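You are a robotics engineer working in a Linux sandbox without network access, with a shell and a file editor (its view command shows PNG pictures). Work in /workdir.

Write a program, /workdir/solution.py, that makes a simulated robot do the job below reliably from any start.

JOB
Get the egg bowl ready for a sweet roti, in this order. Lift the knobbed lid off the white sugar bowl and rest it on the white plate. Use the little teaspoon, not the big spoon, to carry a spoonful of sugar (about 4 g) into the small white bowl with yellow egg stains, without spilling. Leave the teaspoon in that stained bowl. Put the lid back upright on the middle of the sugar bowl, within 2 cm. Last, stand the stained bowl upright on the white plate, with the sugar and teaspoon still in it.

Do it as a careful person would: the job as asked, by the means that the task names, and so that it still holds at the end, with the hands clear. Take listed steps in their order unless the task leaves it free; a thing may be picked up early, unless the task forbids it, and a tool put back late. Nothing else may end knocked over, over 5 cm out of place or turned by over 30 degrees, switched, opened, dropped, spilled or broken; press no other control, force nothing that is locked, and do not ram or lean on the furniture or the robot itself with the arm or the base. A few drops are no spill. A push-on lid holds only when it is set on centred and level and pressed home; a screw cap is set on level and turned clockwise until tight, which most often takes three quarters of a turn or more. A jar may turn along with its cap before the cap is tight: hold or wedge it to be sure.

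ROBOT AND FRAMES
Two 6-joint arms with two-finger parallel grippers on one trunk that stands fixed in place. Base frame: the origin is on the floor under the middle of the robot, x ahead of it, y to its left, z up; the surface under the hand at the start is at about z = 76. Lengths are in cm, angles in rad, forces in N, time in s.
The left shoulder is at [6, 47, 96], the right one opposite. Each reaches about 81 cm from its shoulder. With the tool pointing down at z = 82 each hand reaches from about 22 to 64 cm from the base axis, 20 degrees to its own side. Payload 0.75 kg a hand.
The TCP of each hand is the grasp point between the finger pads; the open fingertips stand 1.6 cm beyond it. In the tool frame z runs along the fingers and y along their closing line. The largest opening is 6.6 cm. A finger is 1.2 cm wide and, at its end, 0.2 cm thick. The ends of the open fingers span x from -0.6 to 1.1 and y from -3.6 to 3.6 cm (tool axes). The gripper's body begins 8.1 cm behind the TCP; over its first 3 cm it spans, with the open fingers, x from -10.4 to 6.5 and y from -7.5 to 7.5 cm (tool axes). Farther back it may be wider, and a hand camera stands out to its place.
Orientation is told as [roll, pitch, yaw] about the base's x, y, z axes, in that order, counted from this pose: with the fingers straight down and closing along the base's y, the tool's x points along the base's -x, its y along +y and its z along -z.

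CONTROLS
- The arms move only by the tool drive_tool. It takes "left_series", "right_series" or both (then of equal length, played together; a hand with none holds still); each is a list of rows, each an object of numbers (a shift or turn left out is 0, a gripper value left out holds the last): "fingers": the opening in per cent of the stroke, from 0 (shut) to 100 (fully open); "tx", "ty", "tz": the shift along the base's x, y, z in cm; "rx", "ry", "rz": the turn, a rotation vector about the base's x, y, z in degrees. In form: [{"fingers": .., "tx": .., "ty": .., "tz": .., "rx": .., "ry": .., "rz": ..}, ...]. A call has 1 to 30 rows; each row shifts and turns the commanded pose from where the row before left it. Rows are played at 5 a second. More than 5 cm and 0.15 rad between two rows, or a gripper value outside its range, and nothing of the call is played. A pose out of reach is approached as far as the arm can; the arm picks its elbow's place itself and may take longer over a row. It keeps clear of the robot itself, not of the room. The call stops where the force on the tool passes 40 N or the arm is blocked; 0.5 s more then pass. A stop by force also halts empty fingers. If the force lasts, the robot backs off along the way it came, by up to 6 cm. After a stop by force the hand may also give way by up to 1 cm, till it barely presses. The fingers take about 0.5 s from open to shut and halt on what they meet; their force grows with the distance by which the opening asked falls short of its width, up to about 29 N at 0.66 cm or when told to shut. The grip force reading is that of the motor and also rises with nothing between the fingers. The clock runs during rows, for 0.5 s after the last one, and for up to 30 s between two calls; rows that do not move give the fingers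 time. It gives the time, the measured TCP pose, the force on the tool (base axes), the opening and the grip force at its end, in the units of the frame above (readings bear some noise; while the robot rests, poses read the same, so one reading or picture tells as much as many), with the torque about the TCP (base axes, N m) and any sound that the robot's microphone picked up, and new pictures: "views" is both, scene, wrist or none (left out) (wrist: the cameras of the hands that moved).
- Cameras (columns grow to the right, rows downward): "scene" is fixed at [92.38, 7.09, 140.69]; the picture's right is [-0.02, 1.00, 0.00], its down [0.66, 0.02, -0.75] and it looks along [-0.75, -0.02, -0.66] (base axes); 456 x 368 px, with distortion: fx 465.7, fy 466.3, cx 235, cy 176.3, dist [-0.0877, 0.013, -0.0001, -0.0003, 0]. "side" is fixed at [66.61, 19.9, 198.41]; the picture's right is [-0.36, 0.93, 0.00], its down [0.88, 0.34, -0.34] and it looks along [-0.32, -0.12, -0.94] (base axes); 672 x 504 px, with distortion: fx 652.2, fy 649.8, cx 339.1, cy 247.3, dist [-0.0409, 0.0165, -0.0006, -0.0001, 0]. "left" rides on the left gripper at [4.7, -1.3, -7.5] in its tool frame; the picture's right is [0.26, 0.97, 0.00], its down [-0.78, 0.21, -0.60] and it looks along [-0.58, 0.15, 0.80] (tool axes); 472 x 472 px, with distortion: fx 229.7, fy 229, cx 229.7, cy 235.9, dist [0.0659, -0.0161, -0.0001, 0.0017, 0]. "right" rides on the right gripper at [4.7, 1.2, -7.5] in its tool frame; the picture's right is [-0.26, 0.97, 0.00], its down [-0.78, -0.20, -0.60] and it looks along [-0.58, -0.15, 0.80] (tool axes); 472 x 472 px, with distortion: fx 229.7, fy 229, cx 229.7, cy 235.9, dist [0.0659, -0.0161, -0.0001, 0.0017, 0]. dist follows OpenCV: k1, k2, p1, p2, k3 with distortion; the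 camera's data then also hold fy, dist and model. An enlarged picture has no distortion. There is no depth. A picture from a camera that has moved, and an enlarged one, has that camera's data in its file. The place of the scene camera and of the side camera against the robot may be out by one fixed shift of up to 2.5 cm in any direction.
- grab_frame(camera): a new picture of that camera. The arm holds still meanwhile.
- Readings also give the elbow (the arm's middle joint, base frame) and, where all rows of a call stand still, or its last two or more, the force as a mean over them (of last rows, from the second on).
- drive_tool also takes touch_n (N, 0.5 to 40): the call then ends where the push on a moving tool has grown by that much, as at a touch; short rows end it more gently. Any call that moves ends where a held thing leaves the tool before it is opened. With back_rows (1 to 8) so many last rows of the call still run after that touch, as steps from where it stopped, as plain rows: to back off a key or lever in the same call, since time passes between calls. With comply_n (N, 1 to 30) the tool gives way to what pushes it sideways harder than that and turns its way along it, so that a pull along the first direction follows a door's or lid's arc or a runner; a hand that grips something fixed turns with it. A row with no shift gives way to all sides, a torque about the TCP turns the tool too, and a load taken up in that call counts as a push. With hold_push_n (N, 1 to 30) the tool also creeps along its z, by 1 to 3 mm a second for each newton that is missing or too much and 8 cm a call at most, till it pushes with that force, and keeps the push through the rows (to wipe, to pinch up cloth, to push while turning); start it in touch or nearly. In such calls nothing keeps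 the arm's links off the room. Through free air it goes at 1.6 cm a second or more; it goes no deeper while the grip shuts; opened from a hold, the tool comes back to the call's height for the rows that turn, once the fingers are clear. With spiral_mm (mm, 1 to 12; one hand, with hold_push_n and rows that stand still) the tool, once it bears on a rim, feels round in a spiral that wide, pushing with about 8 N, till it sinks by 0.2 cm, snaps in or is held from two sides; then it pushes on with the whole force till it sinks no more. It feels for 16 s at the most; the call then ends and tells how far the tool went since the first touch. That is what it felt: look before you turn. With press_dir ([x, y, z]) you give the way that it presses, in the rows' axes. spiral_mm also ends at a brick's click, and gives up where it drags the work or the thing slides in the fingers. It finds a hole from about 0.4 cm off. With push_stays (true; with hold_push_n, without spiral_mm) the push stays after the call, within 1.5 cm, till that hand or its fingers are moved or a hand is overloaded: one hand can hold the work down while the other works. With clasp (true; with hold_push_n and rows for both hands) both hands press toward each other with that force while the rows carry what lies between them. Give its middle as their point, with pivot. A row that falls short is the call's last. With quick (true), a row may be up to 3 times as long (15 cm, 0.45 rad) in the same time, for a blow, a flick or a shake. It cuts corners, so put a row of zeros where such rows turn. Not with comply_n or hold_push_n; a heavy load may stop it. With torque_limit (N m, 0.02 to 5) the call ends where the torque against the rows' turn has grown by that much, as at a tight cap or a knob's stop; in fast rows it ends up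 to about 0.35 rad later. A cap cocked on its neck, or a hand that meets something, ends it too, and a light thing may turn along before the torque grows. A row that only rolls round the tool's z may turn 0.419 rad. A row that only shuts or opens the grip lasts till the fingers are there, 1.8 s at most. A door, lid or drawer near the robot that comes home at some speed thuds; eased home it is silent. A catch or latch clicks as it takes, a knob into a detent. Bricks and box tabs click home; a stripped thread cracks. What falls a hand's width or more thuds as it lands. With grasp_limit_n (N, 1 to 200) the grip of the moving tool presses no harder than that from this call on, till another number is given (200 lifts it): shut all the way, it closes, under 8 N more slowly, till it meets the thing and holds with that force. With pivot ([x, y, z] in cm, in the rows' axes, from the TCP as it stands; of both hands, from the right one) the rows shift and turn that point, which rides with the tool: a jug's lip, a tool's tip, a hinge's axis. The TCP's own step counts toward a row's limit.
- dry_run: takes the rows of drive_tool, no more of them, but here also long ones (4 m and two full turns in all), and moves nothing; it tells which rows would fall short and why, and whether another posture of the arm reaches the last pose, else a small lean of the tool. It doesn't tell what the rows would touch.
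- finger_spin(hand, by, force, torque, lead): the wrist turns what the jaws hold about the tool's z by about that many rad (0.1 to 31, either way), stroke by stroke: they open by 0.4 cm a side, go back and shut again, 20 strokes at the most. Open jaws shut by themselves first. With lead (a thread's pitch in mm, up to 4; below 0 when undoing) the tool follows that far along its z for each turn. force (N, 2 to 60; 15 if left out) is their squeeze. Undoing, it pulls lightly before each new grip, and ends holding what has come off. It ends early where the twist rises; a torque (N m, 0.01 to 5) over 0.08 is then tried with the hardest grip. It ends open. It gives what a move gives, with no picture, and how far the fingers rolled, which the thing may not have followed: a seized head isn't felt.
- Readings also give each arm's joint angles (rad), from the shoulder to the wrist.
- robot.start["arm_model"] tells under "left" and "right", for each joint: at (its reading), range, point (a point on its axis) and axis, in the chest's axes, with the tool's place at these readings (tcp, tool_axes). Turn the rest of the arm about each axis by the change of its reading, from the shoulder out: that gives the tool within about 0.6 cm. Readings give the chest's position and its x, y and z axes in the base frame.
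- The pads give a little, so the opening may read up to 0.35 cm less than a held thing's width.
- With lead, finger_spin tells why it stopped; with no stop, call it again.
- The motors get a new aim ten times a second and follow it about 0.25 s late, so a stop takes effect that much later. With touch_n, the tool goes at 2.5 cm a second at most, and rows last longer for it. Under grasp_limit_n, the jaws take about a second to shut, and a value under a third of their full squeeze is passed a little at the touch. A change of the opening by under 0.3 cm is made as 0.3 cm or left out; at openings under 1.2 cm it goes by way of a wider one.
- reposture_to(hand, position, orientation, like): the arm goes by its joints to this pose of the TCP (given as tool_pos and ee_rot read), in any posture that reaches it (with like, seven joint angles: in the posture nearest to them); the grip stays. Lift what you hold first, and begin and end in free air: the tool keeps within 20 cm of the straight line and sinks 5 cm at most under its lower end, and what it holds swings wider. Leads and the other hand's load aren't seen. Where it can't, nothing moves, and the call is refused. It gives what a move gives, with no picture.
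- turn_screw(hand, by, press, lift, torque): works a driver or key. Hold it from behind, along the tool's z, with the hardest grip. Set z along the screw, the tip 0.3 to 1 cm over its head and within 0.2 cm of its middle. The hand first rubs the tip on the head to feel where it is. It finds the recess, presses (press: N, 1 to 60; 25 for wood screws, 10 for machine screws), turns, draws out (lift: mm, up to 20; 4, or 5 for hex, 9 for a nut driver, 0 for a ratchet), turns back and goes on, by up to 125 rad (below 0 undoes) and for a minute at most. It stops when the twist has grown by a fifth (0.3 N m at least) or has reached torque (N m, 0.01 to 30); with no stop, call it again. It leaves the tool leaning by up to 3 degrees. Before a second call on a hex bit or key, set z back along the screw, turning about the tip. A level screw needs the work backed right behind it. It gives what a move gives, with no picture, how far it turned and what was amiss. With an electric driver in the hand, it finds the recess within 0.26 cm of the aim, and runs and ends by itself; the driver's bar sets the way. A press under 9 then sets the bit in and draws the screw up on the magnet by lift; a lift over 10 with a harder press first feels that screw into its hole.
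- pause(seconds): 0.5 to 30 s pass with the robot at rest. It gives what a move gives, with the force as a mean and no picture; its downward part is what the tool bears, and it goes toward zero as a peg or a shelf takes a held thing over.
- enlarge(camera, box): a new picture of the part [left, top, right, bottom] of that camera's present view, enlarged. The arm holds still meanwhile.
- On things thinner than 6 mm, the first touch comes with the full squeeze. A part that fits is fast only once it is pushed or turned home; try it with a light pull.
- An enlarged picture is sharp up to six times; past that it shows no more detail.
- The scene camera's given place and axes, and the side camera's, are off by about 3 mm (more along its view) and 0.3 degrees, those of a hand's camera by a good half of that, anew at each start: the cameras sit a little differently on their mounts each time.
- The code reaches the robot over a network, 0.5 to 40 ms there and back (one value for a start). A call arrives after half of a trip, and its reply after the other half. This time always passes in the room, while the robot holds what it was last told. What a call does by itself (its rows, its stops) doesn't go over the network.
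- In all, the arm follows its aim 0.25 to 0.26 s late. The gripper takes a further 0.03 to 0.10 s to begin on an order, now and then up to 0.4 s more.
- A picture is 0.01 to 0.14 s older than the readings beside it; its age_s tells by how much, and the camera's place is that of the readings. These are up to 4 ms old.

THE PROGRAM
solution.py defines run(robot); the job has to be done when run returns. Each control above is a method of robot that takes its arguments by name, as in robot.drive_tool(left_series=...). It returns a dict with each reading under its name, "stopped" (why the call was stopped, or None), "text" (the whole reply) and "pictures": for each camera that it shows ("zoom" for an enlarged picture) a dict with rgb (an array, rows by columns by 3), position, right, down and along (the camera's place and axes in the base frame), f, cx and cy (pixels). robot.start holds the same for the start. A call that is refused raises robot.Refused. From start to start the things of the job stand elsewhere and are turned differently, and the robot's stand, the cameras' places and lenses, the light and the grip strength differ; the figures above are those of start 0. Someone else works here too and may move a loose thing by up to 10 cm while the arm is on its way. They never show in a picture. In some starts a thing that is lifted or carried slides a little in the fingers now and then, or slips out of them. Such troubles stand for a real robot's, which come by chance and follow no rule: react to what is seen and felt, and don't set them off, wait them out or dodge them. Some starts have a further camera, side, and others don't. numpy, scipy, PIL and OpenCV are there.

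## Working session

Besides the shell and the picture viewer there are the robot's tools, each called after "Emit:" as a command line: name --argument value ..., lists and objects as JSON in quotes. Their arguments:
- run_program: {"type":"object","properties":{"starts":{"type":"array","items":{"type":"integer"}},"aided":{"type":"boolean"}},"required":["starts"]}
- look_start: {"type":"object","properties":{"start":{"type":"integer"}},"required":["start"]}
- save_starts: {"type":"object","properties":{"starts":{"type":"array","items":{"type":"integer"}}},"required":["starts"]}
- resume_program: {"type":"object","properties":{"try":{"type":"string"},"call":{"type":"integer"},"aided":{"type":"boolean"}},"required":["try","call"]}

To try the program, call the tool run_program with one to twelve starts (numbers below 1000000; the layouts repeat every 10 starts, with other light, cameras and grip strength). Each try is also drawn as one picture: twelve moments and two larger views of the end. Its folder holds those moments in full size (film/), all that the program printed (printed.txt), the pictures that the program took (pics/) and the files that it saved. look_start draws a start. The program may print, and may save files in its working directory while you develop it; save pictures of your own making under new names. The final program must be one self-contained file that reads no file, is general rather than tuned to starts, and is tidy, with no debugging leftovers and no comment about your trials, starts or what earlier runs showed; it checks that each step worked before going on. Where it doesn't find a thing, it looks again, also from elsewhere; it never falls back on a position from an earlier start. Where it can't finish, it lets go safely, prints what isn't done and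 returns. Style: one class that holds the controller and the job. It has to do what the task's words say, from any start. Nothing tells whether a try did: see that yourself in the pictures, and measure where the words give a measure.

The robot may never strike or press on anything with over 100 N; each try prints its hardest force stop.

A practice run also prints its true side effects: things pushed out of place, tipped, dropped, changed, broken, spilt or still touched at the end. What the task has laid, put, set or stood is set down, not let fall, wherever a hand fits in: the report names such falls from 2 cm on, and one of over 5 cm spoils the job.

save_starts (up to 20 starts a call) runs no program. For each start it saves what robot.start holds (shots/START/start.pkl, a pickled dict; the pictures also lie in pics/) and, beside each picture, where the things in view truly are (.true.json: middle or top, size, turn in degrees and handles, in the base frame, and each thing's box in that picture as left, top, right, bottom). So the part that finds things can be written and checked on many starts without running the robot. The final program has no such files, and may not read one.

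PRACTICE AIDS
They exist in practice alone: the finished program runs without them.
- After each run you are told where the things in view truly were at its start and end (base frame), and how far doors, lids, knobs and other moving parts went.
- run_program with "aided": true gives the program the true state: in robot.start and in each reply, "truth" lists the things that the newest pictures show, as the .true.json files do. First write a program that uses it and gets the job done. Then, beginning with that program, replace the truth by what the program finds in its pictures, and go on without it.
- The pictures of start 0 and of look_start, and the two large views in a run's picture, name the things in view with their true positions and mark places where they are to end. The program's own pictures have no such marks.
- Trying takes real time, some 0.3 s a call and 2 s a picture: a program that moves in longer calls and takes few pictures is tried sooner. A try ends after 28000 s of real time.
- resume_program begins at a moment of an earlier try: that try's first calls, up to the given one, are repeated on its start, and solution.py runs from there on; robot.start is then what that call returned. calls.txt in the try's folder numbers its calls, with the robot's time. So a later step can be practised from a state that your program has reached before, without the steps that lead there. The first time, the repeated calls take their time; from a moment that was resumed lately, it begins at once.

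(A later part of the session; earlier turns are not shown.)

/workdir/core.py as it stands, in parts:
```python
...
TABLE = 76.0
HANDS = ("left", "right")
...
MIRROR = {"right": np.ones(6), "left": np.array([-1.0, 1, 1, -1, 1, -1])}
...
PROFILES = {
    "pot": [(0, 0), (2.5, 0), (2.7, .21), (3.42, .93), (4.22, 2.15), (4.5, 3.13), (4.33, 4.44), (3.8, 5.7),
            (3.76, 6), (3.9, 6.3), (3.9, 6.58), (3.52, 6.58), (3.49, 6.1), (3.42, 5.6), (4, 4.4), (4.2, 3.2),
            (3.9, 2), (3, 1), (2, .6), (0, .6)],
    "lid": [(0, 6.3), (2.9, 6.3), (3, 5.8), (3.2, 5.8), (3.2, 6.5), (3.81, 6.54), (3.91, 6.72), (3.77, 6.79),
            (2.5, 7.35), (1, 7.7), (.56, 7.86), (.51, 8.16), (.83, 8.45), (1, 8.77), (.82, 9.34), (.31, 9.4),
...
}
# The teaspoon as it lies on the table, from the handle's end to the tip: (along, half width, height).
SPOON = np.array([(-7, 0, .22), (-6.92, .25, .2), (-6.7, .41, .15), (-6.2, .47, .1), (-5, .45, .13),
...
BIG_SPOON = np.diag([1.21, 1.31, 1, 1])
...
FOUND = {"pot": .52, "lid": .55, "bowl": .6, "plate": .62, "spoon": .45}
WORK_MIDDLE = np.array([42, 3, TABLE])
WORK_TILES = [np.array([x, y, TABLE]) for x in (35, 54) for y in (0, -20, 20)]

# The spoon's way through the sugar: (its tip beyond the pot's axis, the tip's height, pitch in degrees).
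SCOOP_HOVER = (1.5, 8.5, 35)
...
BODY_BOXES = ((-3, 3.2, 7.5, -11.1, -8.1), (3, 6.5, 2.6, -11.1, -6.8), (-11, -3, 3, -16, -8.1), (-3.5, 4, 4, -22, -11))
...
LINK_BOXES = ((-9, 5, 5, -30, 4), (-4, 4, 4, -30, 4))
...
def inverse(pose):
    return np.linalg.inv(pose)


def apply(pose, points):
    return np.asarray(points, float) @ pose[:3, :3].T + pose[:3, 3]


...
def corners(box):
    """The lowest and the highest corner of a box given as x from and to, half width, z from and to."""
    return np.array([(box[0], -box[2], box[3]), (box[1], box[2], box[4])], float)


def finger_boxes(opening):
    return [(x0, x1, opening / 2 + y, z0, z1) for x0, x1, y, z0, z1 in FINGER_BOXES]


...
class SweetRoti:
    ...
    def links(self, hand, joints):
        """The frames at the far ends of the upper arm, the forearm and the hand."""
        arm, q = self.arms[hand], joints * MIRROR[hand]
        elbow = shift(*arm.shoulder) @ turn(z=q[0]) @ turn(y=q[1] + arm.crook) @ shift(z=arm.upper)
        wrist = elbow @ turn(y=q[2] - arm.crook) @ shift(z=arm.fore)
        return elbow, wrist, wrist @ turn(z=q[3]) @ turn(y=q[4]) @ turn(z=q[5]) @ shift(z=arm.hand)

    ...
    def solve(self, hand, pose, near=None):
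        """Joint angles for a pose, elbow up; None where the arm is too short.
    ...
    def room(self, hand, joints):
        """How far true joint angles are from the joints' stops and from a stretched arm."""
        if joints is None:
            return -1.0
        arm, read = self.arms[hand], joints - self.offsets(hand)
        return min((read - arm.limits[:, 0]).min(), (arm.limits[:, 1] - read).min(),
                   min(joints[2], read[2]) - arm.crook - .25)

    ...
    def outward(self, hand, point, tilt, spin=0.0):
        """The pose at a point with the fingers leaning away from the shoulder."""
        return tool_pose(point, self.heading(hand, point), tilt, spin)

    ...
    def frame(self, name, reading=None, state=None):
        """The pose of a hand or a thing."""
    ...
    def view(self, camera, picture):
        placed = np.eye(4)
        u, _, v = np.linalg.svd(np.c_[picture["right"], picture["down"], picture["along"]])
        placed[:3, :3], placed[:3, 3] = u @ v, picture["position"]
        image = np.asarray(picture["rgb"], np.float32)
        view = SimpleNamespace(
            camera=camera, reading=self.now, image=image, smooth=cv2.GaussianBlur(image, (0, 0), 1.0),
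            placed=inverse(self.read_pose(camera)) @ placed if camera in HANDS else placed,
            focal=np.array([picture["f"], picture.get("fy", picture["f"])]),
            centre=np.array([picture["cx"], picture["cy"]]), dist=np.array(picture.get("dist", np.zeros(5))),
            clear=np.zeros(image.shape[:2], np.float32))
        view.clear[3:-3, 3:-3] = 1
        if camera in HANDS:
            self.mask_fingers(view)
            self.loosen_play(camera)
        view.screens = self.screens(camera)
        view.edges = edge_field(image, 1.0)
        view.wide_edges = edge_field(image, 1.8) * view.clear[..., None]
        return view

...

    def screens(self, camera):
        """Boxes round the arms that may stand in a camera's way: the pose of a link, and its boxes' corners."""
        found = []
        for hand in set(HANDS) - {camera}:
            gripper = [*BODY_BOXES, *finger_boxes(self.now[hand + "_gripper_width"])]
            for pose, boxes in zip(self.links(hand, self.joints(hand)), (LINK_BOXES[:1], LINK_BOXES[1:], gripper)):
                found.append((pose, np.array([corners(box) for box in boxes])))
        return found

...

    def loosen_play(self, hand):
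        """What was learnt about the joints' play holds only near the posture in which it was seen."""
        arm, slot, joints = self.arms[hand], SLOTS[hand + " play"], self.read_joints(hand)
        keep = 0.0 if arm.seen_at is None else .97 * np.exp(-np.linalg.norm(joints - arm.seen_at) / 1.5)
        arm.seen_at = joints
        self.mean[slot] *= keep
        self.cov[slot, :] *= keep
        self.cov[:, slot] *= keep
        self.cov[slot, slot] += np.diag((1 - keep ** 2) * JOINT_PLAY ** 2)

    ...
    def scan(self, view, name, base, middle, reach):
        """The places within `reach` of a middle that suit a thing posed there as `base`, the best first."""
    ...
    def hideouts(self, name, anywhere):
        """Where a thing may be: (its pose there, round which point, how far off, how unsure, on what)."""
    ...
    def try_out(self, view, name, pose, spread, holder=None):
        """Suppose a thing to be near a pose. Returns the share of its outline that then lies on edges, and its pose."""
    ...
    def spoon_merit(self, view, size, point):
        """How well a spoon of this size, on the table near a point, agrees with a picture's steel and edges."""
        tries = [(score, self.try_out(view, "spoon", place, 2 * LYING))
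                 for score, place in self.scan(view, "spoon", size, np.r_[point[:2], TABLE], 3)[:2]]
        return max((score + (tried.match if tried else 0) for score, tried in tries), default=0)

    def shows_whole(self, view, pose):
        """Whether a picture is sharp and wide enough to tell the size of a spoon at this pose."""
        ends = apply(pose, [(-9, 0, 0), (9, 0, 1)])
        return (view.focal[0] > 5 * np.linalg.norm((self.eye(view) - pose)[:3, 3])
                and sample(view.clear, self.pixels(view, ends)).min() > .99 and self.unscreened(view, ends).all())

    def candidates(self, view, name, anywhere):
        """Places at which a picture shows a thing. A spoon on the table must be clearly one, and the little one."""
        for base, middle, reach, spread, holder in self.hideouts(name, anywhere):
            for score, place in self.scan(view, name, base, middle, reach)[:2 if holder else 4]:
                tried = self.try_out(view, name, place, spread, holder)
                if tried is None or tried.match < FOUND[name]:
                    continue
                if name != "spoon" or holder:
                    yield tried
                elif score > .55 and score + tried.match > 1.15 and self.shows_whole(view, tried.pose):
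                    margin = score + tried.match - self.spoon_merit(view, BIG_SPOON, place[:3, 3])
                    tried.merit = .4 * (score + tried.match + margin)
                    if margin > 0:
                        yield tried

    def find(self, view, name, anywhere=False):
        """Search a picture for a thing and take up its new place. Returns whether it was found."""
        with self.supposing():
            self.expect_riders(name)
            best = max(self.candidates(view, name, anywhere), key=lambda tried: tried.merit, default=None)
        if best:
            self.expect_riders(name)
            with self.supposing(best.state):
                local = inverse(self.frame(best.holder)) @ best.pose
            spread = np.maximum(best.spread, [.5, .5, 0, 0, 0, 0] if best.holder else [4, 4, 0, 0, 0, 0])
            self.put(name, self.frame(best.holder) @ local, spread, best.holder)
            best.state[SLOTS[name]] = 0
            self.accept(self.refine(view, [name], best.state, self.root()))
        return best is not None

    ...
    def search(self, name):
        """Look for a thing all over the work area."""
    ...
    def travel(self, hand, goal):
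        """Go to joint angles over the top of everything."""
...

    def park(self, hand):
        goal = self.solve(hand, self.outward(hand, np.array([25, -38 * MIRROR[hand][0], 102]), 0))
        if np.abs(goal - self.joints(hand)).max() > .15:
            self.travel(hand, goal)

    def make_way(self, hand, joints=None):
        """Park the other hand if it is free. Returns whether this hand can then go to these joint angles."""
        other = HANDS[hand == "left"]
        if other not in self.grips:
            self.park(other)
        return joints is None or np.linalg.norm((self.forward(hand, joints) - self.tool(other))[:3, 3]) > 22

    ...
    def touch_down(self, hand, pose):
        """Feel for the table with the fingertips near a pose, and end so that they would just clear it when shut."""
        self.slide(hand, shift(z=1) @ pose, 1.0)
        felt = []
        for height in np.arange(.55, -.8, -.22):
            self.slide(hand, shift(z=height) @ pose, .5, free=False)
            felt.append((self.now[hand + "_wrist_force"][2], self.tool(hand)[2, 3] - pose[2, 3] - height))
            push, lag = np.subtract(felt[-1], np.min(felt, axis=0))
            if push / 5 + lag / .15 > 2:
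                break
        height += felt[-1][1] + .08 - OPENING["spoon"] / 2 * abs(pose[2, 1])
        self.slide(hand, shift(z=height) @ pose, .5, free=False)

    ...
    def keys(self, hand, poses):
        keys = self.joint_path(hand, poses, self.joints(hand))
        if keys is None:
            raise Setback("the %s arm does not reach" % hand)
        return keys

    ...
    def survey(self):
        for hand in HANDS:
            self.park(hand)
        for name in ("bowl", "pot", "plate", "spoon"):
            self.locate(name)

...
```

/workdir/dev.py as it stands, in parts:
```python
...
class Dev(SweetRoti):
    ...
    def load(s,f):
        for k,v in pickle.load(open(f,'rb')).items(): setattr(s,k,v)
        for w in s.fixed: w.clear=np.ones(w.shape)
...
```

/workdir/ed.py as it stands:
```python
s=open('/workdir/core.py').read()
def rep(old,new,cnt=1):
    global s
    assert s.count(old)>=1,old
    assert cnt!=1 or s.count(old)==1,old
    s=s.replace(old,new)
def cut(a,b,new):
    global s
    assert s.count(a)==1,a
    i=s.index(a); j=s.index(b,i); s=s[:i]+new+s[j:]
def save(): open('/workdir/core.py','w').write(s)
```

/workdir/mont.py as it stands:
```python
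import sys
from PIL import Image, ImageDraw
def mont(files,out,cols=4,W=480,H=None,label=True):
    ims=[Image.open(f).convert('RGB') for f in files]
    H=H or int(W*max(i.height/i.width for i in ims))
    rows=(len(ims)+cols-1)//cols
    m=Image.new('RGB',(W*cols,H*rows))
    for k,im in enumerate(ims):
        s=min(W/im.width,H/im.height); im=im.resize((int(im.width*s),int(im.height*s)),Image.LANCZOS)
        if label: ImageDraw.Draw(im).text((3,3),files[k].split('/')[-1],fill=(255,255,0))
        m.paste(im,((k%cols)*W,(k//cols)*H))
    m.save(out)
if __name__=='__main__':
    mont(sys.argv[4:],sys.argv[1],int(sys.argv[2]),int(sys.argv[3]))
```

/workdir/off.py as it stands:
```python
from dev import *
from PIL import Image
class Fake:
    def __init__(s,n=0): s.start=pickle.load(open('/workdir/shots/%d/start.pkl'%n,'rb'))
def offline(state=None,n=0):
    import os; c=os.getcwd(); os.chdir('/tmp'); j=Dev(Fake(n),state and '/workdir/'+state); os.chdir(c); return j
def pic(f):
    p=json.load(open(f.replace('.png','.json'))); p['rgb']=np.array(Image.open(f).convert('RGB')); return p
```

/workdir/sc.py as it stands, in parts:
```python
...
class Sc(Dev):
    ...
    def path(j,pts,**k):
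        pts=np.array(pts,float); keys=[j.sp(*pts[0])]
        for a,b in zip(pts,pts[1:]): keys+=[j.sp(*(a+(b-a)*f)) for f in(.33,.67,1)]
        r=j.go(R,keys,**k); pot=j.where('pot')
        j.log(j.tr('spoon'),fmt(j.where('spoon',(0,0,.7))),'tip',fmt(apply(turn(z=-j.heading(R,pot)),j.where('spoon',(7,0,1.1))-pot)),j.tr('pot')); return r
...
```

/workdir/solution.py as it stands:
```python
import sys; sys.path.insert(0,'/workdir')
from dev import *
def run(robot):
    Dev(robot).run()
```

View /workdir/runs/036_start84/film.png

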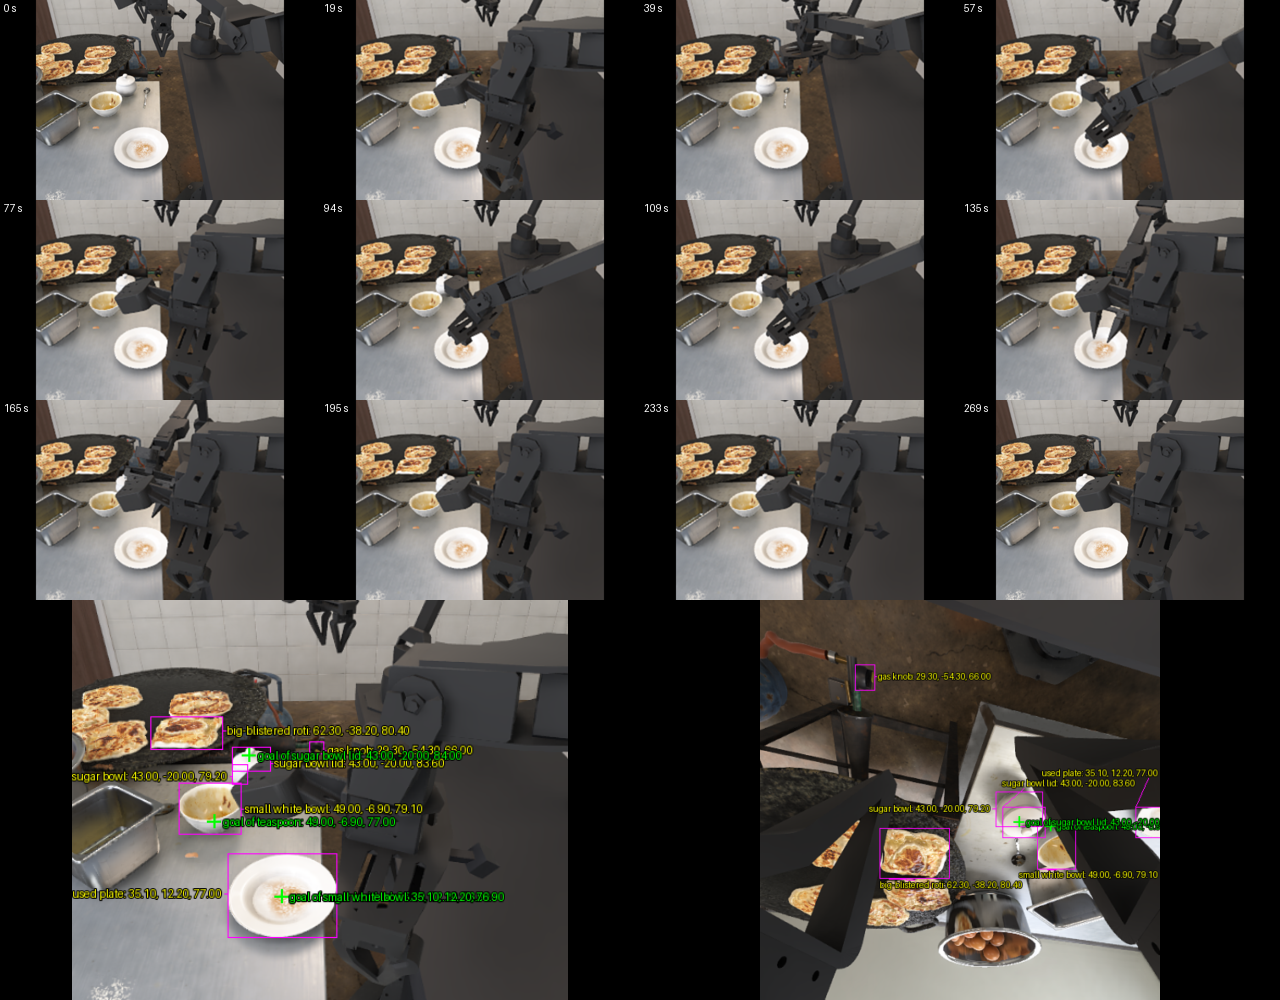

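```bash
cd /workdir && python3 - <<'E'
import glob,json,re,numpy as np
seen={}
for f in sorted(glob.glob('runs/*/pics/000_scene.json')+glob.glob('shots/*/pics/*scene.json')):
    m=re.search(r'start(\d+)|shots/(\d+)',f); n=int(m.group(1) or m.group(2))
    j=json.load(open(f))
    import os
    g=f.replace('scene','side')
    s=json.load(open(g))['position'] if os.path.exists(g) else None
    seen[n]=(j['position'],j['f'],s)
for n in sorted(seen):
    p,f,s=seen[n]; print(n,[round(x) for x in p],round(f),s and [round(x) for x in s],end=' | ')
E
echo; for d in runs/03[3-6]*; do echo -n "$(basename $d|cut -c5-) "; grep -E "FIND" $d/log.txt | awk '$1<40 && $6=="True" && $5!="spoon"{m=0; for(i=7;i<=NF;i++) if($i~/\//){split($i,a,"/"); if(a[1]>m){m=a[1];s=a[2]}}; printf "%s:%s %s/%s  ",$4,$5,m,s}'; echo; done
```

```text
0 [92, 7, 141] 466 [67, 20, 198] | 1 [66, 47, 152] 425 [53, 12, 202] | 2 [94, 8, 135] 459 [-7, -15, 194] | 3 [92, 29, 130] 466 [48, 6, 166] | 4 [65, -42, 154] 410 [35, 7, 204] | 5 [64, -43, 137] 390 [57, 31, 167] | 6 [59, -53, 129] 432 [58, 14, 163] | 7 [45, -40, 150] 399 [34, 25, 200] | 8 [71, 49, 131] 466 [28, 24, 198] | 9 [78, 46, 134] 466 [42, 13, 202] | 10 [80, 15, 152] 466 [44, 5, 204] | 11 [66, -95, 144] 466 [49, -29, 190] | 12 [87, 26, 142] 466 [6, 17, 164] | 13 [78, -5, 150] 414 [44, 9, 202] | 14 [66, -54, 131] 432 [49, 16, 162] | 15 [63, -40, 137] 407 [60, 27, 164] | 16 [76, 48, 139] 460 [32, 15, 168] | 17 [68, 32, 151] 449 [4, 8, 162] | 18 [111, 13, 165] 466 [35, 22, 163] | 19 [51, -52, 135] 414 [6, 21, 161] | 20 [83, 27, 148] 461 [15, 19, 166] | 21 [95, 83, 152] 466 [50, 28, 164] | 22 [78, 18, 153] 466 [17, 20, 167] | 23 [83, 0, 146] 429 [38, 28, 201] | 24 [-4, -39, 149] 402 [51, 2, 165] | 25 [95, 2, 136] 466 [7, 15, 166] | 26 [68, 34, 153] 440 [31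, 17, 203] | 27 [75, 0, 152] 411 [89, 3, 230] | 28 [47, 61, 131] 415 [53, 9, 161] | 29 [72, 23, 152] 466 [28, 24, 201] | 30 [71, -63, 169] 466 [55, 25, 201] | 31 [64, 44, 165] 464 [10, -27, 187] | 33 [63, -43, 140] 404 [33, 14, 168] | 34 [-16, -34, 137] 439 [49, 16, 162] | 36 [90, 39, 129] 466 [65, 15, 198] | 38 [82, 32, 135] 453 [33, 34, 195] | 39 [119, 11, 159] 466 [10, 0, 165] | 41 [90, 34, 143] 466 [36, 20, 169] | 42 [94, 26, 132] 459 [37, 14, 168] | 43 [67, 62, 128] 446 [49, 22, 200] | 44 [-4, -31, 153] 397 [71, 10, 195] | 45 [73, 36, 155] 434 [42, 4, 204] | 46 [93, 24, 183] 466 [22, 21, 167] | 47 [106, 30, 168] 466 [42, 10, 166] | 48 [90, 13, 134] 466 [43, 4, 199] | 49 [46, 69, 130] 418 [57, 8, 163] | 50 [83, 38, 143] 465 [33, 33, 201] | 51 [99, 0, 132] 466 [47, 6, 167] | 52 [70, 45, 147] 465 [29, 29, 202] | 54 [60, -58, 130] 440 [43, -5, 166] | 55 [79, 43, 148] 445 [7, 17, 166] | 57 [108, -18, 167] 466 [33, 16, 166] | 58 [67, 32, 148] 458 [29, 29, 197] | 63 [87, 6, 144] 450 [21, 12, 168] | 64 [33, 49, 145] 402 [74, 4, 192] | 65 [71, -16, 152] 406 [45, 26, 204] | 66 [83, 32, 142] 450 [66, -19, 195] | 67 [86, 26, 137] 466 [14, 37, 196] | 68 [77, 21, 146] 444 [18, 27, 196] | 69 [104, 32, 170] 466 [41, 7, 167] | 70 [86, 7, 147] 466 [64, 34, 197] | 71 [86, -3, 147] 431 [29, 30, 201] | 72 [98, 58, 167] 466 [53, 20, 201] | 73 [66, 59, 130] 438 [5, 10, 163] | 74 [75, 13, 151] 466 [16, -10, 165] | 75 [62, 50, 155] 414 [70, -6, 197] | 76 [76, -14, 150] 417 [24, 17, 168] | 77 [73, 23, 151] 448 [32, 22, 201] | 78 [-13, -33, 135] 466 [74, -3, 190] | 79 [75, 14, 151] 457 [24, 15, 201] | 80 [75, -33, 140] 413 [55, 22, 165] | 81 [52, -74, 170] 466 [67, -5, 185] | 82 [92, 24, 136] 464 [4, 13, 163] | 83 [84, 26, 142] 442 [56, -22, 196] | 84 [29, 59, 132] 407 [43, 2, 165] | 
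start64 
start33 scene:bowl 0.90/1.0  scene:pot 0.88/1.0  scene:plate 0.98/1.0  
start36 scene:bowl 0.68/1.0  scene:pot 0.66/1.0  scene:plate 0.97/1.0  
start43 scene:bowl 0.76/1.0  scene:pot 0.50/1.0  scene:plate 0.91/1.0  
start63 scene:bowl 0.90/1.0  scene:pot 0.93/1.0  scene:plate 0.99/1.0  
start64 scene:bowl 0.94/1.0  scene:pot 0.57/1.0  side:plate 0.94/1.0  
start66 scene:bowl 0.88/1.0  scene:pot 0.80/1.0  scene:plate 0.98/1.0  
start73 scene:bowl 0.82/1.0  scene:pot 0.49/1.0  scene:plate 0.94/1.0  
start76 scene:bowl 0.97/1.0  scene:pot 0.78/1.0  scene:plate 0.99/1.0  
start65 scene:bowl 0.99/1.0  scene:pot 0.88/1.0  scene:plate 1.00/1.0  
start67 scene:bowl 0.84/1.0  scene:pot 0.80/1.0  scene:plate 0.93/1.0  
start68 scene:bowl 0.94/1.0  scene:pot 0.90/1.0  scene:plate 0.99/1.0  
start69 scene:bowl 0.65/1.0  scene:pot 0.95/1.0  scene:plate 0.91/1.0  
start70 scene:bowl 0.91/1.0  scene:pot 0.93/1.0  scene:plate 0.95/1.0  
start71 scene:bowl 0.97/1.0  scene:pot 0.91/1.0  scene:plate 0.99/1.0  
start72 scene:bowl 0.87/1.0  scene:pot 0.66/1.0  scene:plate 0.94/1.0  
start74 scene:bowl 0.99/1.0  scene:pot 0.92/1.0  scene:plate 0.95/1.0  
start75 scene:bowl 0.95/1.0  scene:pot 0.85/1.0  scene:plate 0.97/1.0  
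start77 scene:bowl 0.98/1.0  scene:pot 0.85/1.0  scene:plate 0.99/1.0  
start68 scene:bowl 0.94/1.0  scene:pot 0.90/1.0  scene:plate 0.99/1.0  
start78 scene:bowl 0.75/1.0  scene:pot 0.69/1.0  scene:plate 0.94/1.0  
start79 scene:bowl 0.98/1.0  scene:pot 0.91/1.0  scene:plate 0.95/1.0  
start80 scene:bowl 0.93/1.0  scene:pot 0.86/1.0  scene:plate 0.99/1.0  
start81 scene:bowl 0.86/1.0  scene:pot 0.78/1.0  scene:plate 0.99/1.0  
start82 scene:bowl 0.82/1.0  scene:pot 0.68/1.0  scene:plate 0.95/1.0  
start83 scene:bowl 0.90/1.0  scene:pot 0.91/1.0  scene:plate 0.98/1.0  
start84 scene:bowl 0.94/0.5  scene:pot 0.40/0.6  side:plate 0.95/1.0  scene:plate 0.84/1.0  
```

```bash
cd /workdir && python3 mont.py /tmp/m.jpg 3 520 runs/036_start84/o00{1,4,7,8}*.jpg runs/036_start84/o01{4,5}*.jpg; grep -n -E "FIND|merit|cand|SETBACK" runs/036_start81/log.txt | cut -c1-150 | sed -n 8,40p
```

```text
14:  11.6   merit scene BIG 1.15 [38.1,-0.9,76.0]
15:  11.6   cand 0.64 0.72 [38.1,-0.8,76.0] None
16:  11.6 FIND 8 scene spoon True 0.64/1.0 0.41/1.0 0.63/1.0 0.23/1.0 [38.0,-0.6,76.0] None
18:  11.6   merit side tea 1.27 [38.0,-0.6,76.0]
19:  11.6   merit side BIG 1.14 [38.0,-0.6,76.0]
73:  81.8    FIND 31 scene spoon False 0.77/1.0 0.31/0.8 0.34/1.0 0.17/1.0  
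75:  81.8    FIND 33 side spoon False 0.51/1.0 0.19/0.7 0.30/1.0 0.24/0.7  
80:  86.2    FIND 37 scene spoon False 0.74/0.9 0.74/0.9 0.35/1.0 0.17/1.0  
82:  86.2      merit side BIG 1.00 [42.8,-7.9,76.0]
83:  86.2      cand 0.54 0.54 [42.8,-8.2,76.0] None
84:  86.2    FIND 39 side spoon True 0.54/1.0 0.29/1.0 0.15/0.7 0.18/0.7 [42.8,-8.2,76.0] None
86:  86.2      merit scene tea 1.16 [42.8,-8.3,76.0]
87:  86.2      merit scene BIG 0.68 [42.8,-8.3,76.0]
88:  86.2    SETBACK pick the teaspoon is not where it was
152: 173.0    SETBACK pick the fingers missed the teaspoon
```

View /tmp/m.jpg

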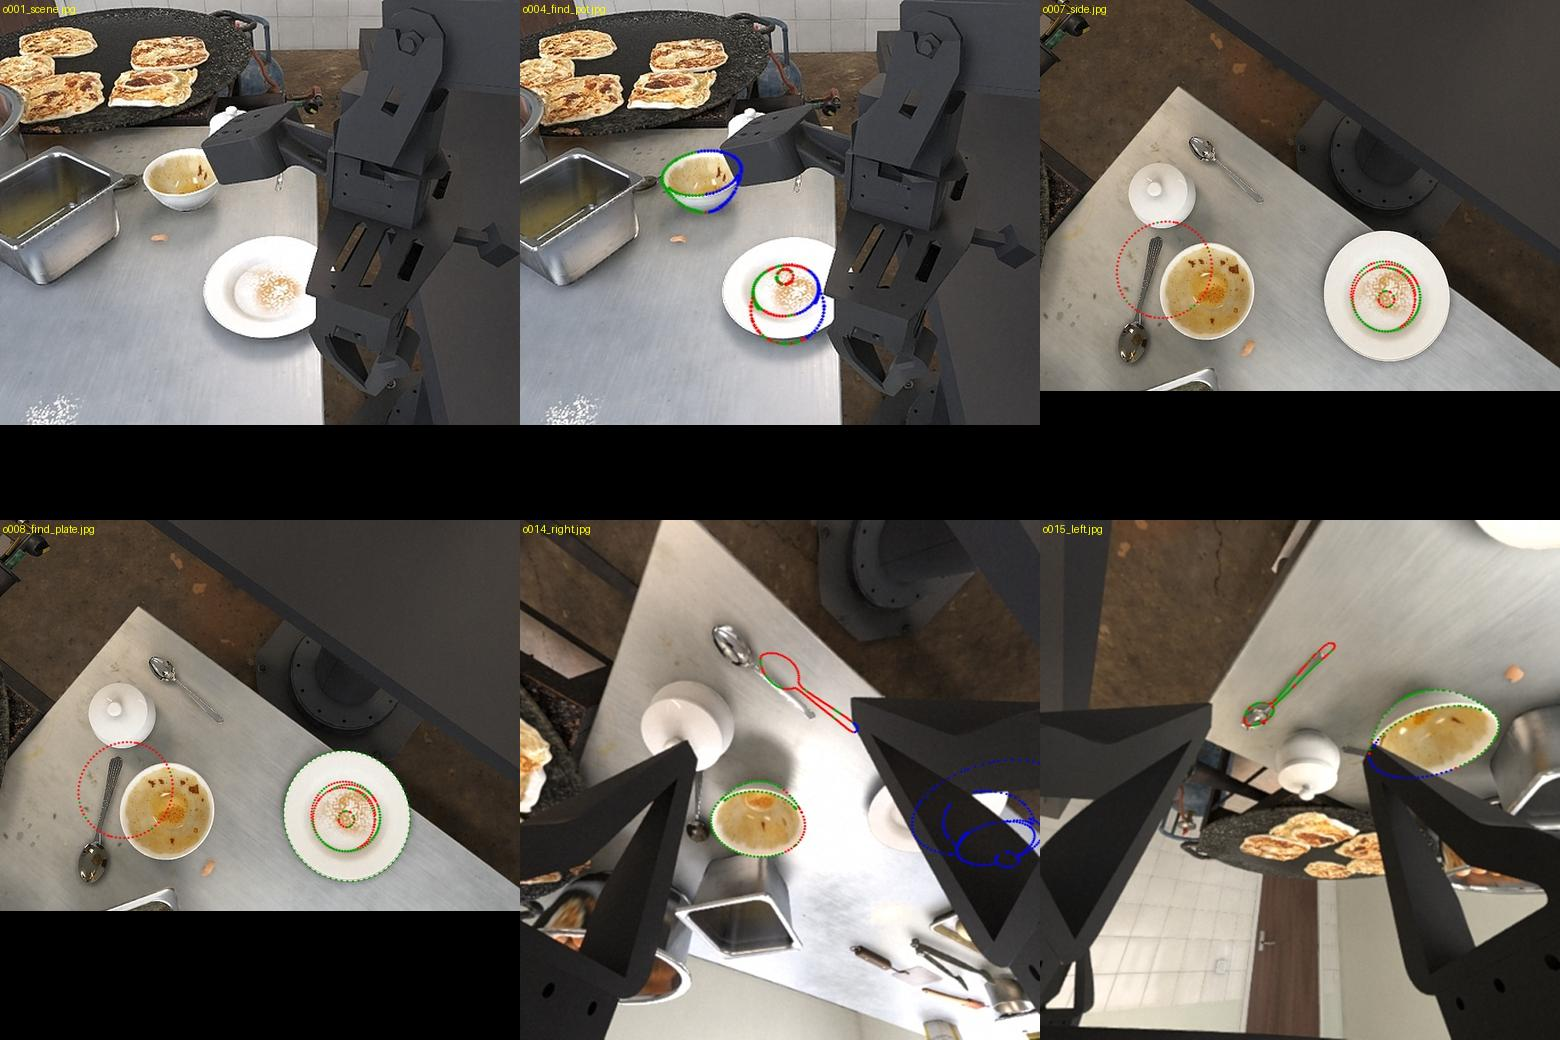

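```bash
cd /workdir && cat > t16.py <<'E'
from off import *
import glob,re,os
j=offline(None,0); j.log=lambda *a:None
cams={}
for f in sorted(glob.glob('runs/*/pics/000_scene.json')+glob.glob('shots/*/pics/*scene.json')):
    m=re.search(r'start(\d+)|shots/(\d+)',f); n=int(m.group(1) or m.group(2))
    cams[n]=[np.array(json.load(open(g))['position']) for g in (f,f.replace('scene','side'))]
pts=np.array([(x,y,79) for x in range(28,58,3) for y in range(-28,38,3)],float)
def hidden(hand,q,eye):
    keep=np.ones(len(pts),bool)
    gr=[*BODY_BOXES,*finger_boxes(6.6)]
    for pose,boxes in zip(j.links(hand,q),(LINK_BOXES[:1],LINK_BOXES[1:],gr)):
        boxes=np.array([corners(b) for b in boxes]); local=apply(inverse(pose),pts)
        parts=(boxes[:,:,None]-local)/(apply(inverse(pose),eye)-local+1e-9)
        keep&=(np.maximum(parts.min(1).max(2),0)>np.minimum(parts.max(1).min(2),1)).all(0)
    return 1-keep.mean()
opts=[(25,38,102),(27,47,102),(25,56,102),(20,63,102),(22,32,102),(14,28,102)]
for n in sorted(cams):
    for hand in HANDS:
        for ci,eye in enumerate(cams[n]):
            r=[]
            for x,y,z in opts:
                q=j.solve(hand,j.outward(hand,np.array([x,-y*MIRROR[hand][0],z]),0)); r.append(hidden(hand,q,eye))
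            if r[0]>.03: print(n,hand,ci,eye.round(),np.round(r,2))
for x,y,z in opts:
    q=j.solve('left',j.outward('left',np.array([x,y,z]),0)); print(q.round(2),j.room('left',q))
E
python3 t16.py; grep -h -B1 "FIND.* pot True" runs/036*/log.txt | grep cand
```

```text
24 right 0 [ -4. -39. 149.] [0.05 0.   0.   0.   0.21 0.52]
38 left 1 [ 33.  34. 195.] [0.03 0.   0.   0.   0.02 0.  ]
64 left 0 [ 33.  49. 145.] [0.14 0.   0.   0.   0.04 0.  ]
67 left 1 [ 14.  37. 196.] [0.07 0.   0.   0.   0.1  0.  ]
84 left 0 [ 29.  59. 132.] [0.49 0.8  0.11 0.   0.1  0.  ]
[ 0.44 -0.49  2.17 -0.    1.46  0.  ] 0.7389329373165479
[-0.   -0.49  2.17 -0.    1.46 -0.  ] 0.7386848476266725
[-0.44 -0.49  2.17 -0.    1.46 -0.  ] 0.7389329373165479
[-0.85 -0.48  2.16 -0.    1.46  0.  ] 0.7413575216726409
[ 0.75 -0.46  2.15 -0.    1.45 -0.  ] 0.7478376391679558
[ 1.17 -0.5   2.18 -0.    1.46  0.  ] 0.7345712792077959
  11.5   cand 0.89 0.89 [42.4,-15.1,76.0] None
   9.9   cand 0.75 0.75 [43.8,-13.7,76.0] None
  10.2   cand 0.84 0.84 [44.9,-13.0,76.0] None
  10.5   cand 0.82 0.82 [44.8,-16.2,76.0] None
  11.6   cand 0.75 0.75 [47.9,-10.0,76.0] None
  10.8   cand 0.72 0.72 [42.2,-15.4,76.0] None
 218.7    cand 0.86 0.86 [43.1,-15.0,76.0] None
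  10.6   cand 0.84 0.84 [45.1,-13.0,76.0] None
  11.1   cand 0.58 0.46 [33.1,18.7,76.0] None
```

```bash
cd /workdir && cp core.py core_v6.py && python3 - <<'E'
from ed import *
cut('''    def screens(self, camera):''','''    def loosen_play(self, hand):''','''    def screens(self, hand, joints):
        """Boxes round an arm, which may stand in a camera's way: the pose of each link, and its boxes' corners."""
        gripper = [*BODY_BOXES, *finger_boxes(self.now[hand + "_gripper_width"])]
        return [(pose, np.array([corners(box) for box in boxes]))
                for pose, boxes in zip(self.links(hand, joints), (LINK_BOXES[:1], LINK_BOXES[1:], gripper))]

    def unscreened(self, view, points, screens=None):
        """Which points no arm hides from a camera."""
        keep, eye = np.ones(len(points), bool), self.eye(view)[:3, 3]
        for pose, boxes in screens or view.screens:
            local = apply(inverse(pose), points)
            parts = (boxes[:, :, None] - local) / (apply(inverse(pose), eye) - local + 1e-9)
            keep &= (np.maximum(parts.min(1).max(2), 0) > np.minimum(parts.max(1).min(2), 1)).all(0)
        return keep

''')
rep('''        view.screens = self.screens(camera)
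''','''        view.screens = [part for hand in HANDS if hand != camera for part in self.screens(hand, self.joints(hand))]
''')
cut('''    def park(self, hand):''','''    def make_way(''','''    def park(self, hand):
        """Draw a hand back to its shoulder, and farther out if its arm would hide the work from a fixed camera."""
        near, far = (self.solve(hand, self.outward(hand, np.array([x, -y * MIRROR[hand][0], 102]), 0))
                     for x, y in ((25, 38), (20, 63)))
        shown = [sum(self.unscreened(view, WORK_GRID, self.screens(hand, joints)).mean() for view in self.fixed)
                 for joints in (near, far)]
        goal = far if shown[1] > shown[0] + .04 else near
        if np.abs(goal - self.joints(hand)).max() > .15:
            self.travel(hand, goal)

''')
rep('''WORK_TILES = [np.array([x, y, TABLE]) for x in (35, 54) for y in (0, -20, 20)]
''','''WORK_TILES = [np.array([x, y, TABLE]) for x in (35, 54) for y in (0, -20, 20)]
WORK_GRID = np.array(list(product(range(28, 58, 3), range(-28, 38, 3), [TABLE + 3])))
''')
rep('''for name in ("bowl", "pot", "plate", "spoon"):''','''for name in ("bowl", "plate", "pot", "spoon"):''')
cut('''    def candidates(self, view, name, anywhere):''','''    def find(self, view, name''','''    def is_taken(self, name, pose):
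        """Whether a round thing at this place on the table would stand inside another."""
        return any(np.linalg.norm((self.frame(other) - pose)[:2, 3]) < .75 * (RADIUS[name] + RADIUS[other])
                   for other in RADIUS.keys() & self.things.keys() - {name} if self.things[other].holder is None)

    def candidates(self, view, name, anywhere):
        """Places at which a picture shows a thing. A spoon on the table must be clearly one, and the little one."""
        for base, middle, reach, spread, holder in self.hideouts(name, anywhere):
            for score, place in self.scan(view, name, base, middle, reach)[:2 if holder else 4]:
                tried = self.try_out(view, name, place, spread, holder)
                if tried is None or tried.match < FOUND[name]:
                    continue
                if holder:
                    yield tried
                elif name != "spoon":
                    if not self.is_taken(name, tried.pose) and (tried.merit > FOUND[name] + .1 or not anywhere):
                        yield tried
                elif score > .55 and score + tried.match > 1.15 and self.shows_whole(view, tried.pose):
                    margin = score + tried.match - self.spoon_merit(view, BIG_SPOON, place[:3, 3])
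                    tried.merit = .4 * (score + tried.match + margin)
                    if margin > 0:
                        yield tried

''')
rep('''# The teaspoon as it lies on the table''','''RADIUS = {name: max(profile)[0] for name, profile in PROFILES.items()}
# The teaspoon as it lies on the table''')
save()
E
sed -n 125,160p runs/036_start81/log.txt | cut -c1-220
```

```text
 137.1    go r [38.1,-7.1,78.3] err [-0.1,0.0,-0.14] F [-5.0,-5.0,7.0] w 0.76 dt 2 IN[4.3,-0.2,4.0]
 138.8    go r [38.1,-7.1,77.4] err [0.18,0.25,0.2] F [-4.0,-3.0,6.0] w 0.76 dt 2 IN[4.4,-0.2,3.9]
 141.0    grip r 2.1 2.08
 142.9    go r [37.3,-8.4,80.6] err [-0.07,0.08,0.13] F [9.0,10.0,-10.0] w 2.08 dt 2 
 144.4    go r [36.4,-7.4,87.0] err [-0.04,-0.01,0.15] F [7.0,6.0,-7.0] w 2.08 dt 2 
 145.6    grip r 6.6 6.6
 145.6   obs 48 scene bowl 0.90/111 -lid 0.94/9 pot 0.77/167 plate 0.99/27 spoon 0.64/140 st 0.7 n1 | lid[0.2,-0.1,0.0] plate[0.2,-0.1,0.0] spoon[0.3,-0.1,-0.0] pot[0.2,-0.1,0.0] bowl[0.2,-0.1,-0.1] r0
 145.6   > pick right spoon [-2.8,0.73]
 145.6    > sight_in right
 152.1    go r [38.6,-6.6,87.9] err [0.09,0.01,-0.02] F [-10.0,-8.0,3.0] w 6.6 dt 6 
 152.1    obs 49 right bowl 0.77/83 lid 0.70/106 pot 0.82/74 -plate 0.43/80 spoon 0.79/116 st 1.2 n2 | lid[0.2,-0.1,0.0] plate[0.2,-0.1,0.0] spoon[0.2,-0.1,-0.0] pot[0.2,-0.2,0.0] bowl[0.2,-0.1,-0.1] r-2
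 154.0    grip r 2.0 2.05
 157.3    go r [38.1,-7.2,80.7] err [0.1,-0.04,-0.08] F [2.0,1.0,2.0] w 2.05 dt 3 
 157.3    obs 50 right bowl 0.66/18 pot 0.71/21 st 0.3 n1 | lid[0.2,-0.1,0.0] plate[0.2,-0.1,0.0] spoon[0.2,-0.1,-0.0] pot[0.2,-0.2,0.0] bowl[0.2,-0.1,-0.1] r-2
 157.3    obs 51 scene bowl 0.89/113 -lid 0.94/8 pot 0.78/167 plate 0.99/27 spoon 0.59/78 st 0.5 n1 | lid[0.2,-0.1,0.0] plate[0.2,-0.1,0.0] spoon[0.3,-0.1,-0.0] pot[0.2,-0.2,0.0] bowl[0.2,-0.1,-0.1] r-1
 159.3    go r [38.9,-5.7,78.8] err [-0.08,0.13,0.05] F [-8.0,-10.0,6.0] w 2.05 dt 2 
 159.3    obs 52 right -bowl 0.80/8 -pot 0.52/14 st 0.4 n1 | lid[0.2,-0.1,0.0] plate[0.2,-0.1,0.0] spoon[0.3,-0.1,-0.0] pot[0.2,-0.2,0.0] bowl[0.2,-0.1,-0.1] r-1
 159.3    obs 53 scene bowl 0.89/113 -lid 0.93/8 pot 0.76/166 plate 0.99/27 spoon 0.55/74 st 0.5 n2 | lid[0.2,-0.1,0.0] plate[0.2,-0.1,0.0] spoon[0.3,-0.1,-0.0] pot[0.2,-0.2,0.0] bowl[0.2,-0.1,-0.1] r-1
 161.5    go r [39.3,-4.8,78.7] err [0.04,-0.05,-0.04] F [-8.0,-10.0,8.0] w 2.05 dt 2 
 163.0    go r [39.3,-4.8,78.2] err [0.03,-0.1,-0.25] F [-4.0,-6.0,7.0] w 2.05 dt 2 
 164.1    go r [39.3,-4.8,78.0] err [0.04,0.06,0.1] F [-2.0,-0.0,1.0] w 2.05 dt 1 
 165.2    go r [39.3,-4.8,78.2] err [0.16,0.01,0.08] F [6.0,5.0,-10.0] w 2.05 dt 1 
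 166.9    grip r 0 0.0
 168.3    grip r 2.0 2.01
 170.4    go r [38.6,-7.0,81.0] err [-0.08,0.1,0.02] F [8.0,10.0,-11.0] w 2.01 dt 2 
 171.9    go r [39.8,-6.0,88.0] err [0.19,-0.01,0.35] F [9.0,8.0,-7.0] w 2.01 dt 2 
 173.0    grip r 6.6 6.6
 173.0    SETBACK pick the fingers missed the teaspoon
 173.0 PRINT Setback: the fingers missed the teaspoon.
 173.0 > regroup
 175.2  grip l 6.6 6.6
 176.4  grip r 6.6 6.6
 178.5  go r [38.8,-8.4,90.6] err [-0.15,0.08,-0.01] F [9.0,12.0,-6.0] w 6.6 dt 2 
 180.0  go r [38.9,-8.2,97.6] err [0.09,-0.03,0.02] F [7.0,5.0,-5.0] w 6.6 dt 2 
 180.7  grip r 6.6 6.6
 181.4  grip r 6.6 6.6
```

```bash
cd /workdir && cat > td.py <<'E'
import glob,re,sys
for f in sorted(sum([glob.glob('runs/%s*/log.txt'%a) for a in sys.argv[1:]],[])):
    L=open(f).read().split('\n')
    for i,l in enumerate(L):
        m=re.search(r'grip (\w) 0 ([\d.]+)',l)
        if not m: continue
        k=i-1; seq=[]
        while ' go ' in L[k]:
            g=re.search(r'go \w \[(.*?)\] err \[(.*?)\] F \[(.*?)\]',L[k]); seq.append([float(x.split(',')[2]) for x in g.groups()]); k-=1
        if len(seq)<3: continue
        seq=seq[::-1]; z0=seq[0][0]-1
        print(f[5:16],m.group(1),m.group(2),' '.join('%.1f:%+.2f/%d'%(s[0]-z0,s[1],s[2]) for s in seq[1:]).replace('0.','.'))
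E
python3 td.py 034 035 036
```

```text
034_start33 l 0.49 .5:+.17/3 .3:-.00/4 .1:+.02/0 -.1:+.07/11 .0:-.02/-3
034_start33 r 0.0 .6:+.07/5 .4:+.07/6 .1:+.36/10 .6:-.02/-13
034_start33 r 0.0 .5:-.15/5 .3:+.16/6 .5:+.08/-9
034_start33 r 0.66 .6:-.05/5 .3:+.15/5 .1:+.05/6 -.1:+.22/9 .2:-.07/-10
034_start36 r 0.68 .6:-.02/4 .4:+.19/6 .1:+.41/11 .6:-.11/-11
034_start43 r 0.47 .5:+.03/5 .3:-.09/4 .1:+.01/-2 -.2:-.03/5 -.4:+.03/5 -.3:-.16/-7
034_start43 r 0.7 .5:+.12/8 .3:+.01/6 .1:+.15/7 -.1:+.10/5 -.3:+.24/13 .0:-.10/-10
034_start63 r 0.48 .5:-.03/4 .3:+.09/3 .1:-.12/5 -.1:+.04/5 -.4:+.16/7 -.1:-.13/-8
034_start63 r 0.66 .6:+.18/6 .4:+.05/4 .1:-.04/9 -.1:+.21/7 .2:+.06/-12
034_start64 r 0.53 .5:+.18/5 .3:+.11/3 .1:-.02/5 -.1:+.08/6 -.4:+.26/9 .0:+.14/-8
034_start64 r 0.65 .6:+.09/6 .3:+.14/3 .1:-.04/8 -.1:+.15/8 .1:-.00/-12
034_start66 r 0.68 .6:+.03/7 .3:-.04/4 .1:+.18/11 .4:-.05/-8
034_start73 r 0.51 .5:+.15/4 .3:+.23/0 .1:+.18/10 .3:+.11/-2
034_start73 r 0.66 .6:+.00/5 .4:-.04/7 .2:+.15/7 -.1:+.20/7 -.3:+.45/14 .2:-.09/-10
034_start76 r 0.66 .5:-.04/4 .3:-.04/6 .1:+.15/8 .3:-.05/-9
035_start65 r 0.65 .6:+.14/7 .4:+.21/4 .2:+.06/7 -.1:+.29/6 -.3:+.50/12 .2:+.10/-12
035_start67 r 0.55 .6:+.01/5 .4:-.09/5 .1:-.06/5 -.1:-.02/4 -.3:+.11/6 -.5:+.32/7 -.2:-.03/-10
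035_start67 r 0.66 .6:-.13/8 .3:-.07/7 .1:-.17/7 -.1:-.07/6 -.3:+.11/6 -.1:-.08/-10
035_start67 r 0.65 .6:+.01/5 .3:+.08/6 .1:-.08/7 -.1:+.04/8 -.3:+.10/4 -.5:+.28/13 -.2:+.16/-12
035_start69 r 0.53 .5:+.00/4 .3:+.02/4 .1:-.05/5 -.1:+.10/5 -.3:+.35/10 .1:+.41/-8
035_start69 r 0.66 .5:-.15/7 .3:-.09/9 .1:+.18/9 .3:+.11/-12
035_start70 r 0.68 .6:+.01/5 .4:-.11/7 .1:-.17/4 -.1:-.00/8 -.3:+.26/4 .0:-.04/-11
035_start71 r 0.68 .5:-.09/4 .3:-.02/5 .1:+.05/7 -.1:+.36/11 .3:-.03/-9
035_start72 r 0.68 .6:-.01/6 .4:-.04/7 .2:-.10/7 -.1:-.04/7 -.3:+.09/9 -.5:+.35/15 -.1:-.07/-11
035_start74 r 0.53 .6:-.07/4 .4:-.14/4 .1:+.03/0 -.1:+.21/9 .2:+.03/-1
035_start74 r 0.68 .6:+.01/6 .3:+.06/6 .1:+.03/6 -.1:+.29/12 .3:-.08/-10
035_start75 r 0.67 .5:+.13/6 .3:-.12/6 .1:-.08/6 -.1:+.08/9 .0:-.10/-9
035_start77 r 0.52 .6:-.02/4 .4:-.14/6 .1:+.09/4 -.1:+.22/6 .2:-.07/-2
035_start77 r 0.52 .5:-.06/6 .3:-.10/4 .1:-.01/5 -.1:+.03/5 -.4:+.25/7 -.1:+.00/-2
035_start77 r 0.64 .6:-.10/7 .3:-.06/7 .1:+.05/6 -.1:-.01/8 -.3:+.28/9 -.1:+.03/-4
036_start68 r 0.53 .5:+.08/7 .3:+.30/10 .6:-.00/-2
036_start68 r 0.68 .6:+.13/6 .4:+.29/6 .1:+.51/8 .7:+.30/-9
036_start78 r 0.66 .6:-.13/4 .4:-.09/4 .1:+.01/6 -.1:+.25/0 .2:-.08/-7
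036_start79 r 0.53 .6:-.04/4 .3:-.22/4 .1:+.04/6 .2:+.08/-2
036_start79 r 0.66 .5:+.00/4 .3:-.05/4 .1:+.06/5 -.1:+.31/12 .3:+.14/-8
036_start80 r 0.66 .6:+.05/6 .3:-.04/6 .1:-.02/6 -.1:+.14/9 -.3:+.33/9 .1:+.02/-11
036_start81 r 0.76 .5:+.02/6 .3:+.13/5 .1:+.07/6 -.1:+.10/7 -.3:+.30/10 .0:+.04/-10
036_start81 r 0.0 .5:-.25/7 .3:+.10/1 .5:+.08/-10
036_start81 r 0.66 .6:-.01/7 .3:+.05/4 .1:-.11/8 -.1:+.06/11 .0:+.12/-8
036_start82 r 0.66 .6:+.01/6 .4:+.07/7 .1:+.06/6 -.1:+.06/7 -.3:+.33/13 .1:-.02/-10
036_start83 r 0.51 .6:-.07/6 .3:+.08/-1 .1:+.03/4 -.1:-.02/6 -.3:+.20/7 -.1:+.04/-2
036_start83 r 0.7 .5:+.02/6 .3:-.05/5 .1:-.04/8 -.1:+.14/8 -.3:+.34/13 .1:-.13/-13
```

```bash
cd /workdir && python3 - <<'E'
from ed import *
rep("if push / 5 + lag / .15 > 2:","if push / 5 + lag / .15 > 3.2:")
rep("for height in np.arange(.55, -.8, -.22):","for height in np.arange(.55, -1, -.22):")
save()
E
cat > sol_dev.py <<'E'
import sys; sys.path.insert(0,'/workdir')
from dev import *
import os
def run(robot):
    if os.path.exists('/workdir/NOSIDE'):
        robot.start['pictures'].pop('side',None)
    Dev(robot).run()
E
cp sol_dev.py solution.py; python3 -c "import dev"; touch NOSIDE
```

```text
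(no output)
```

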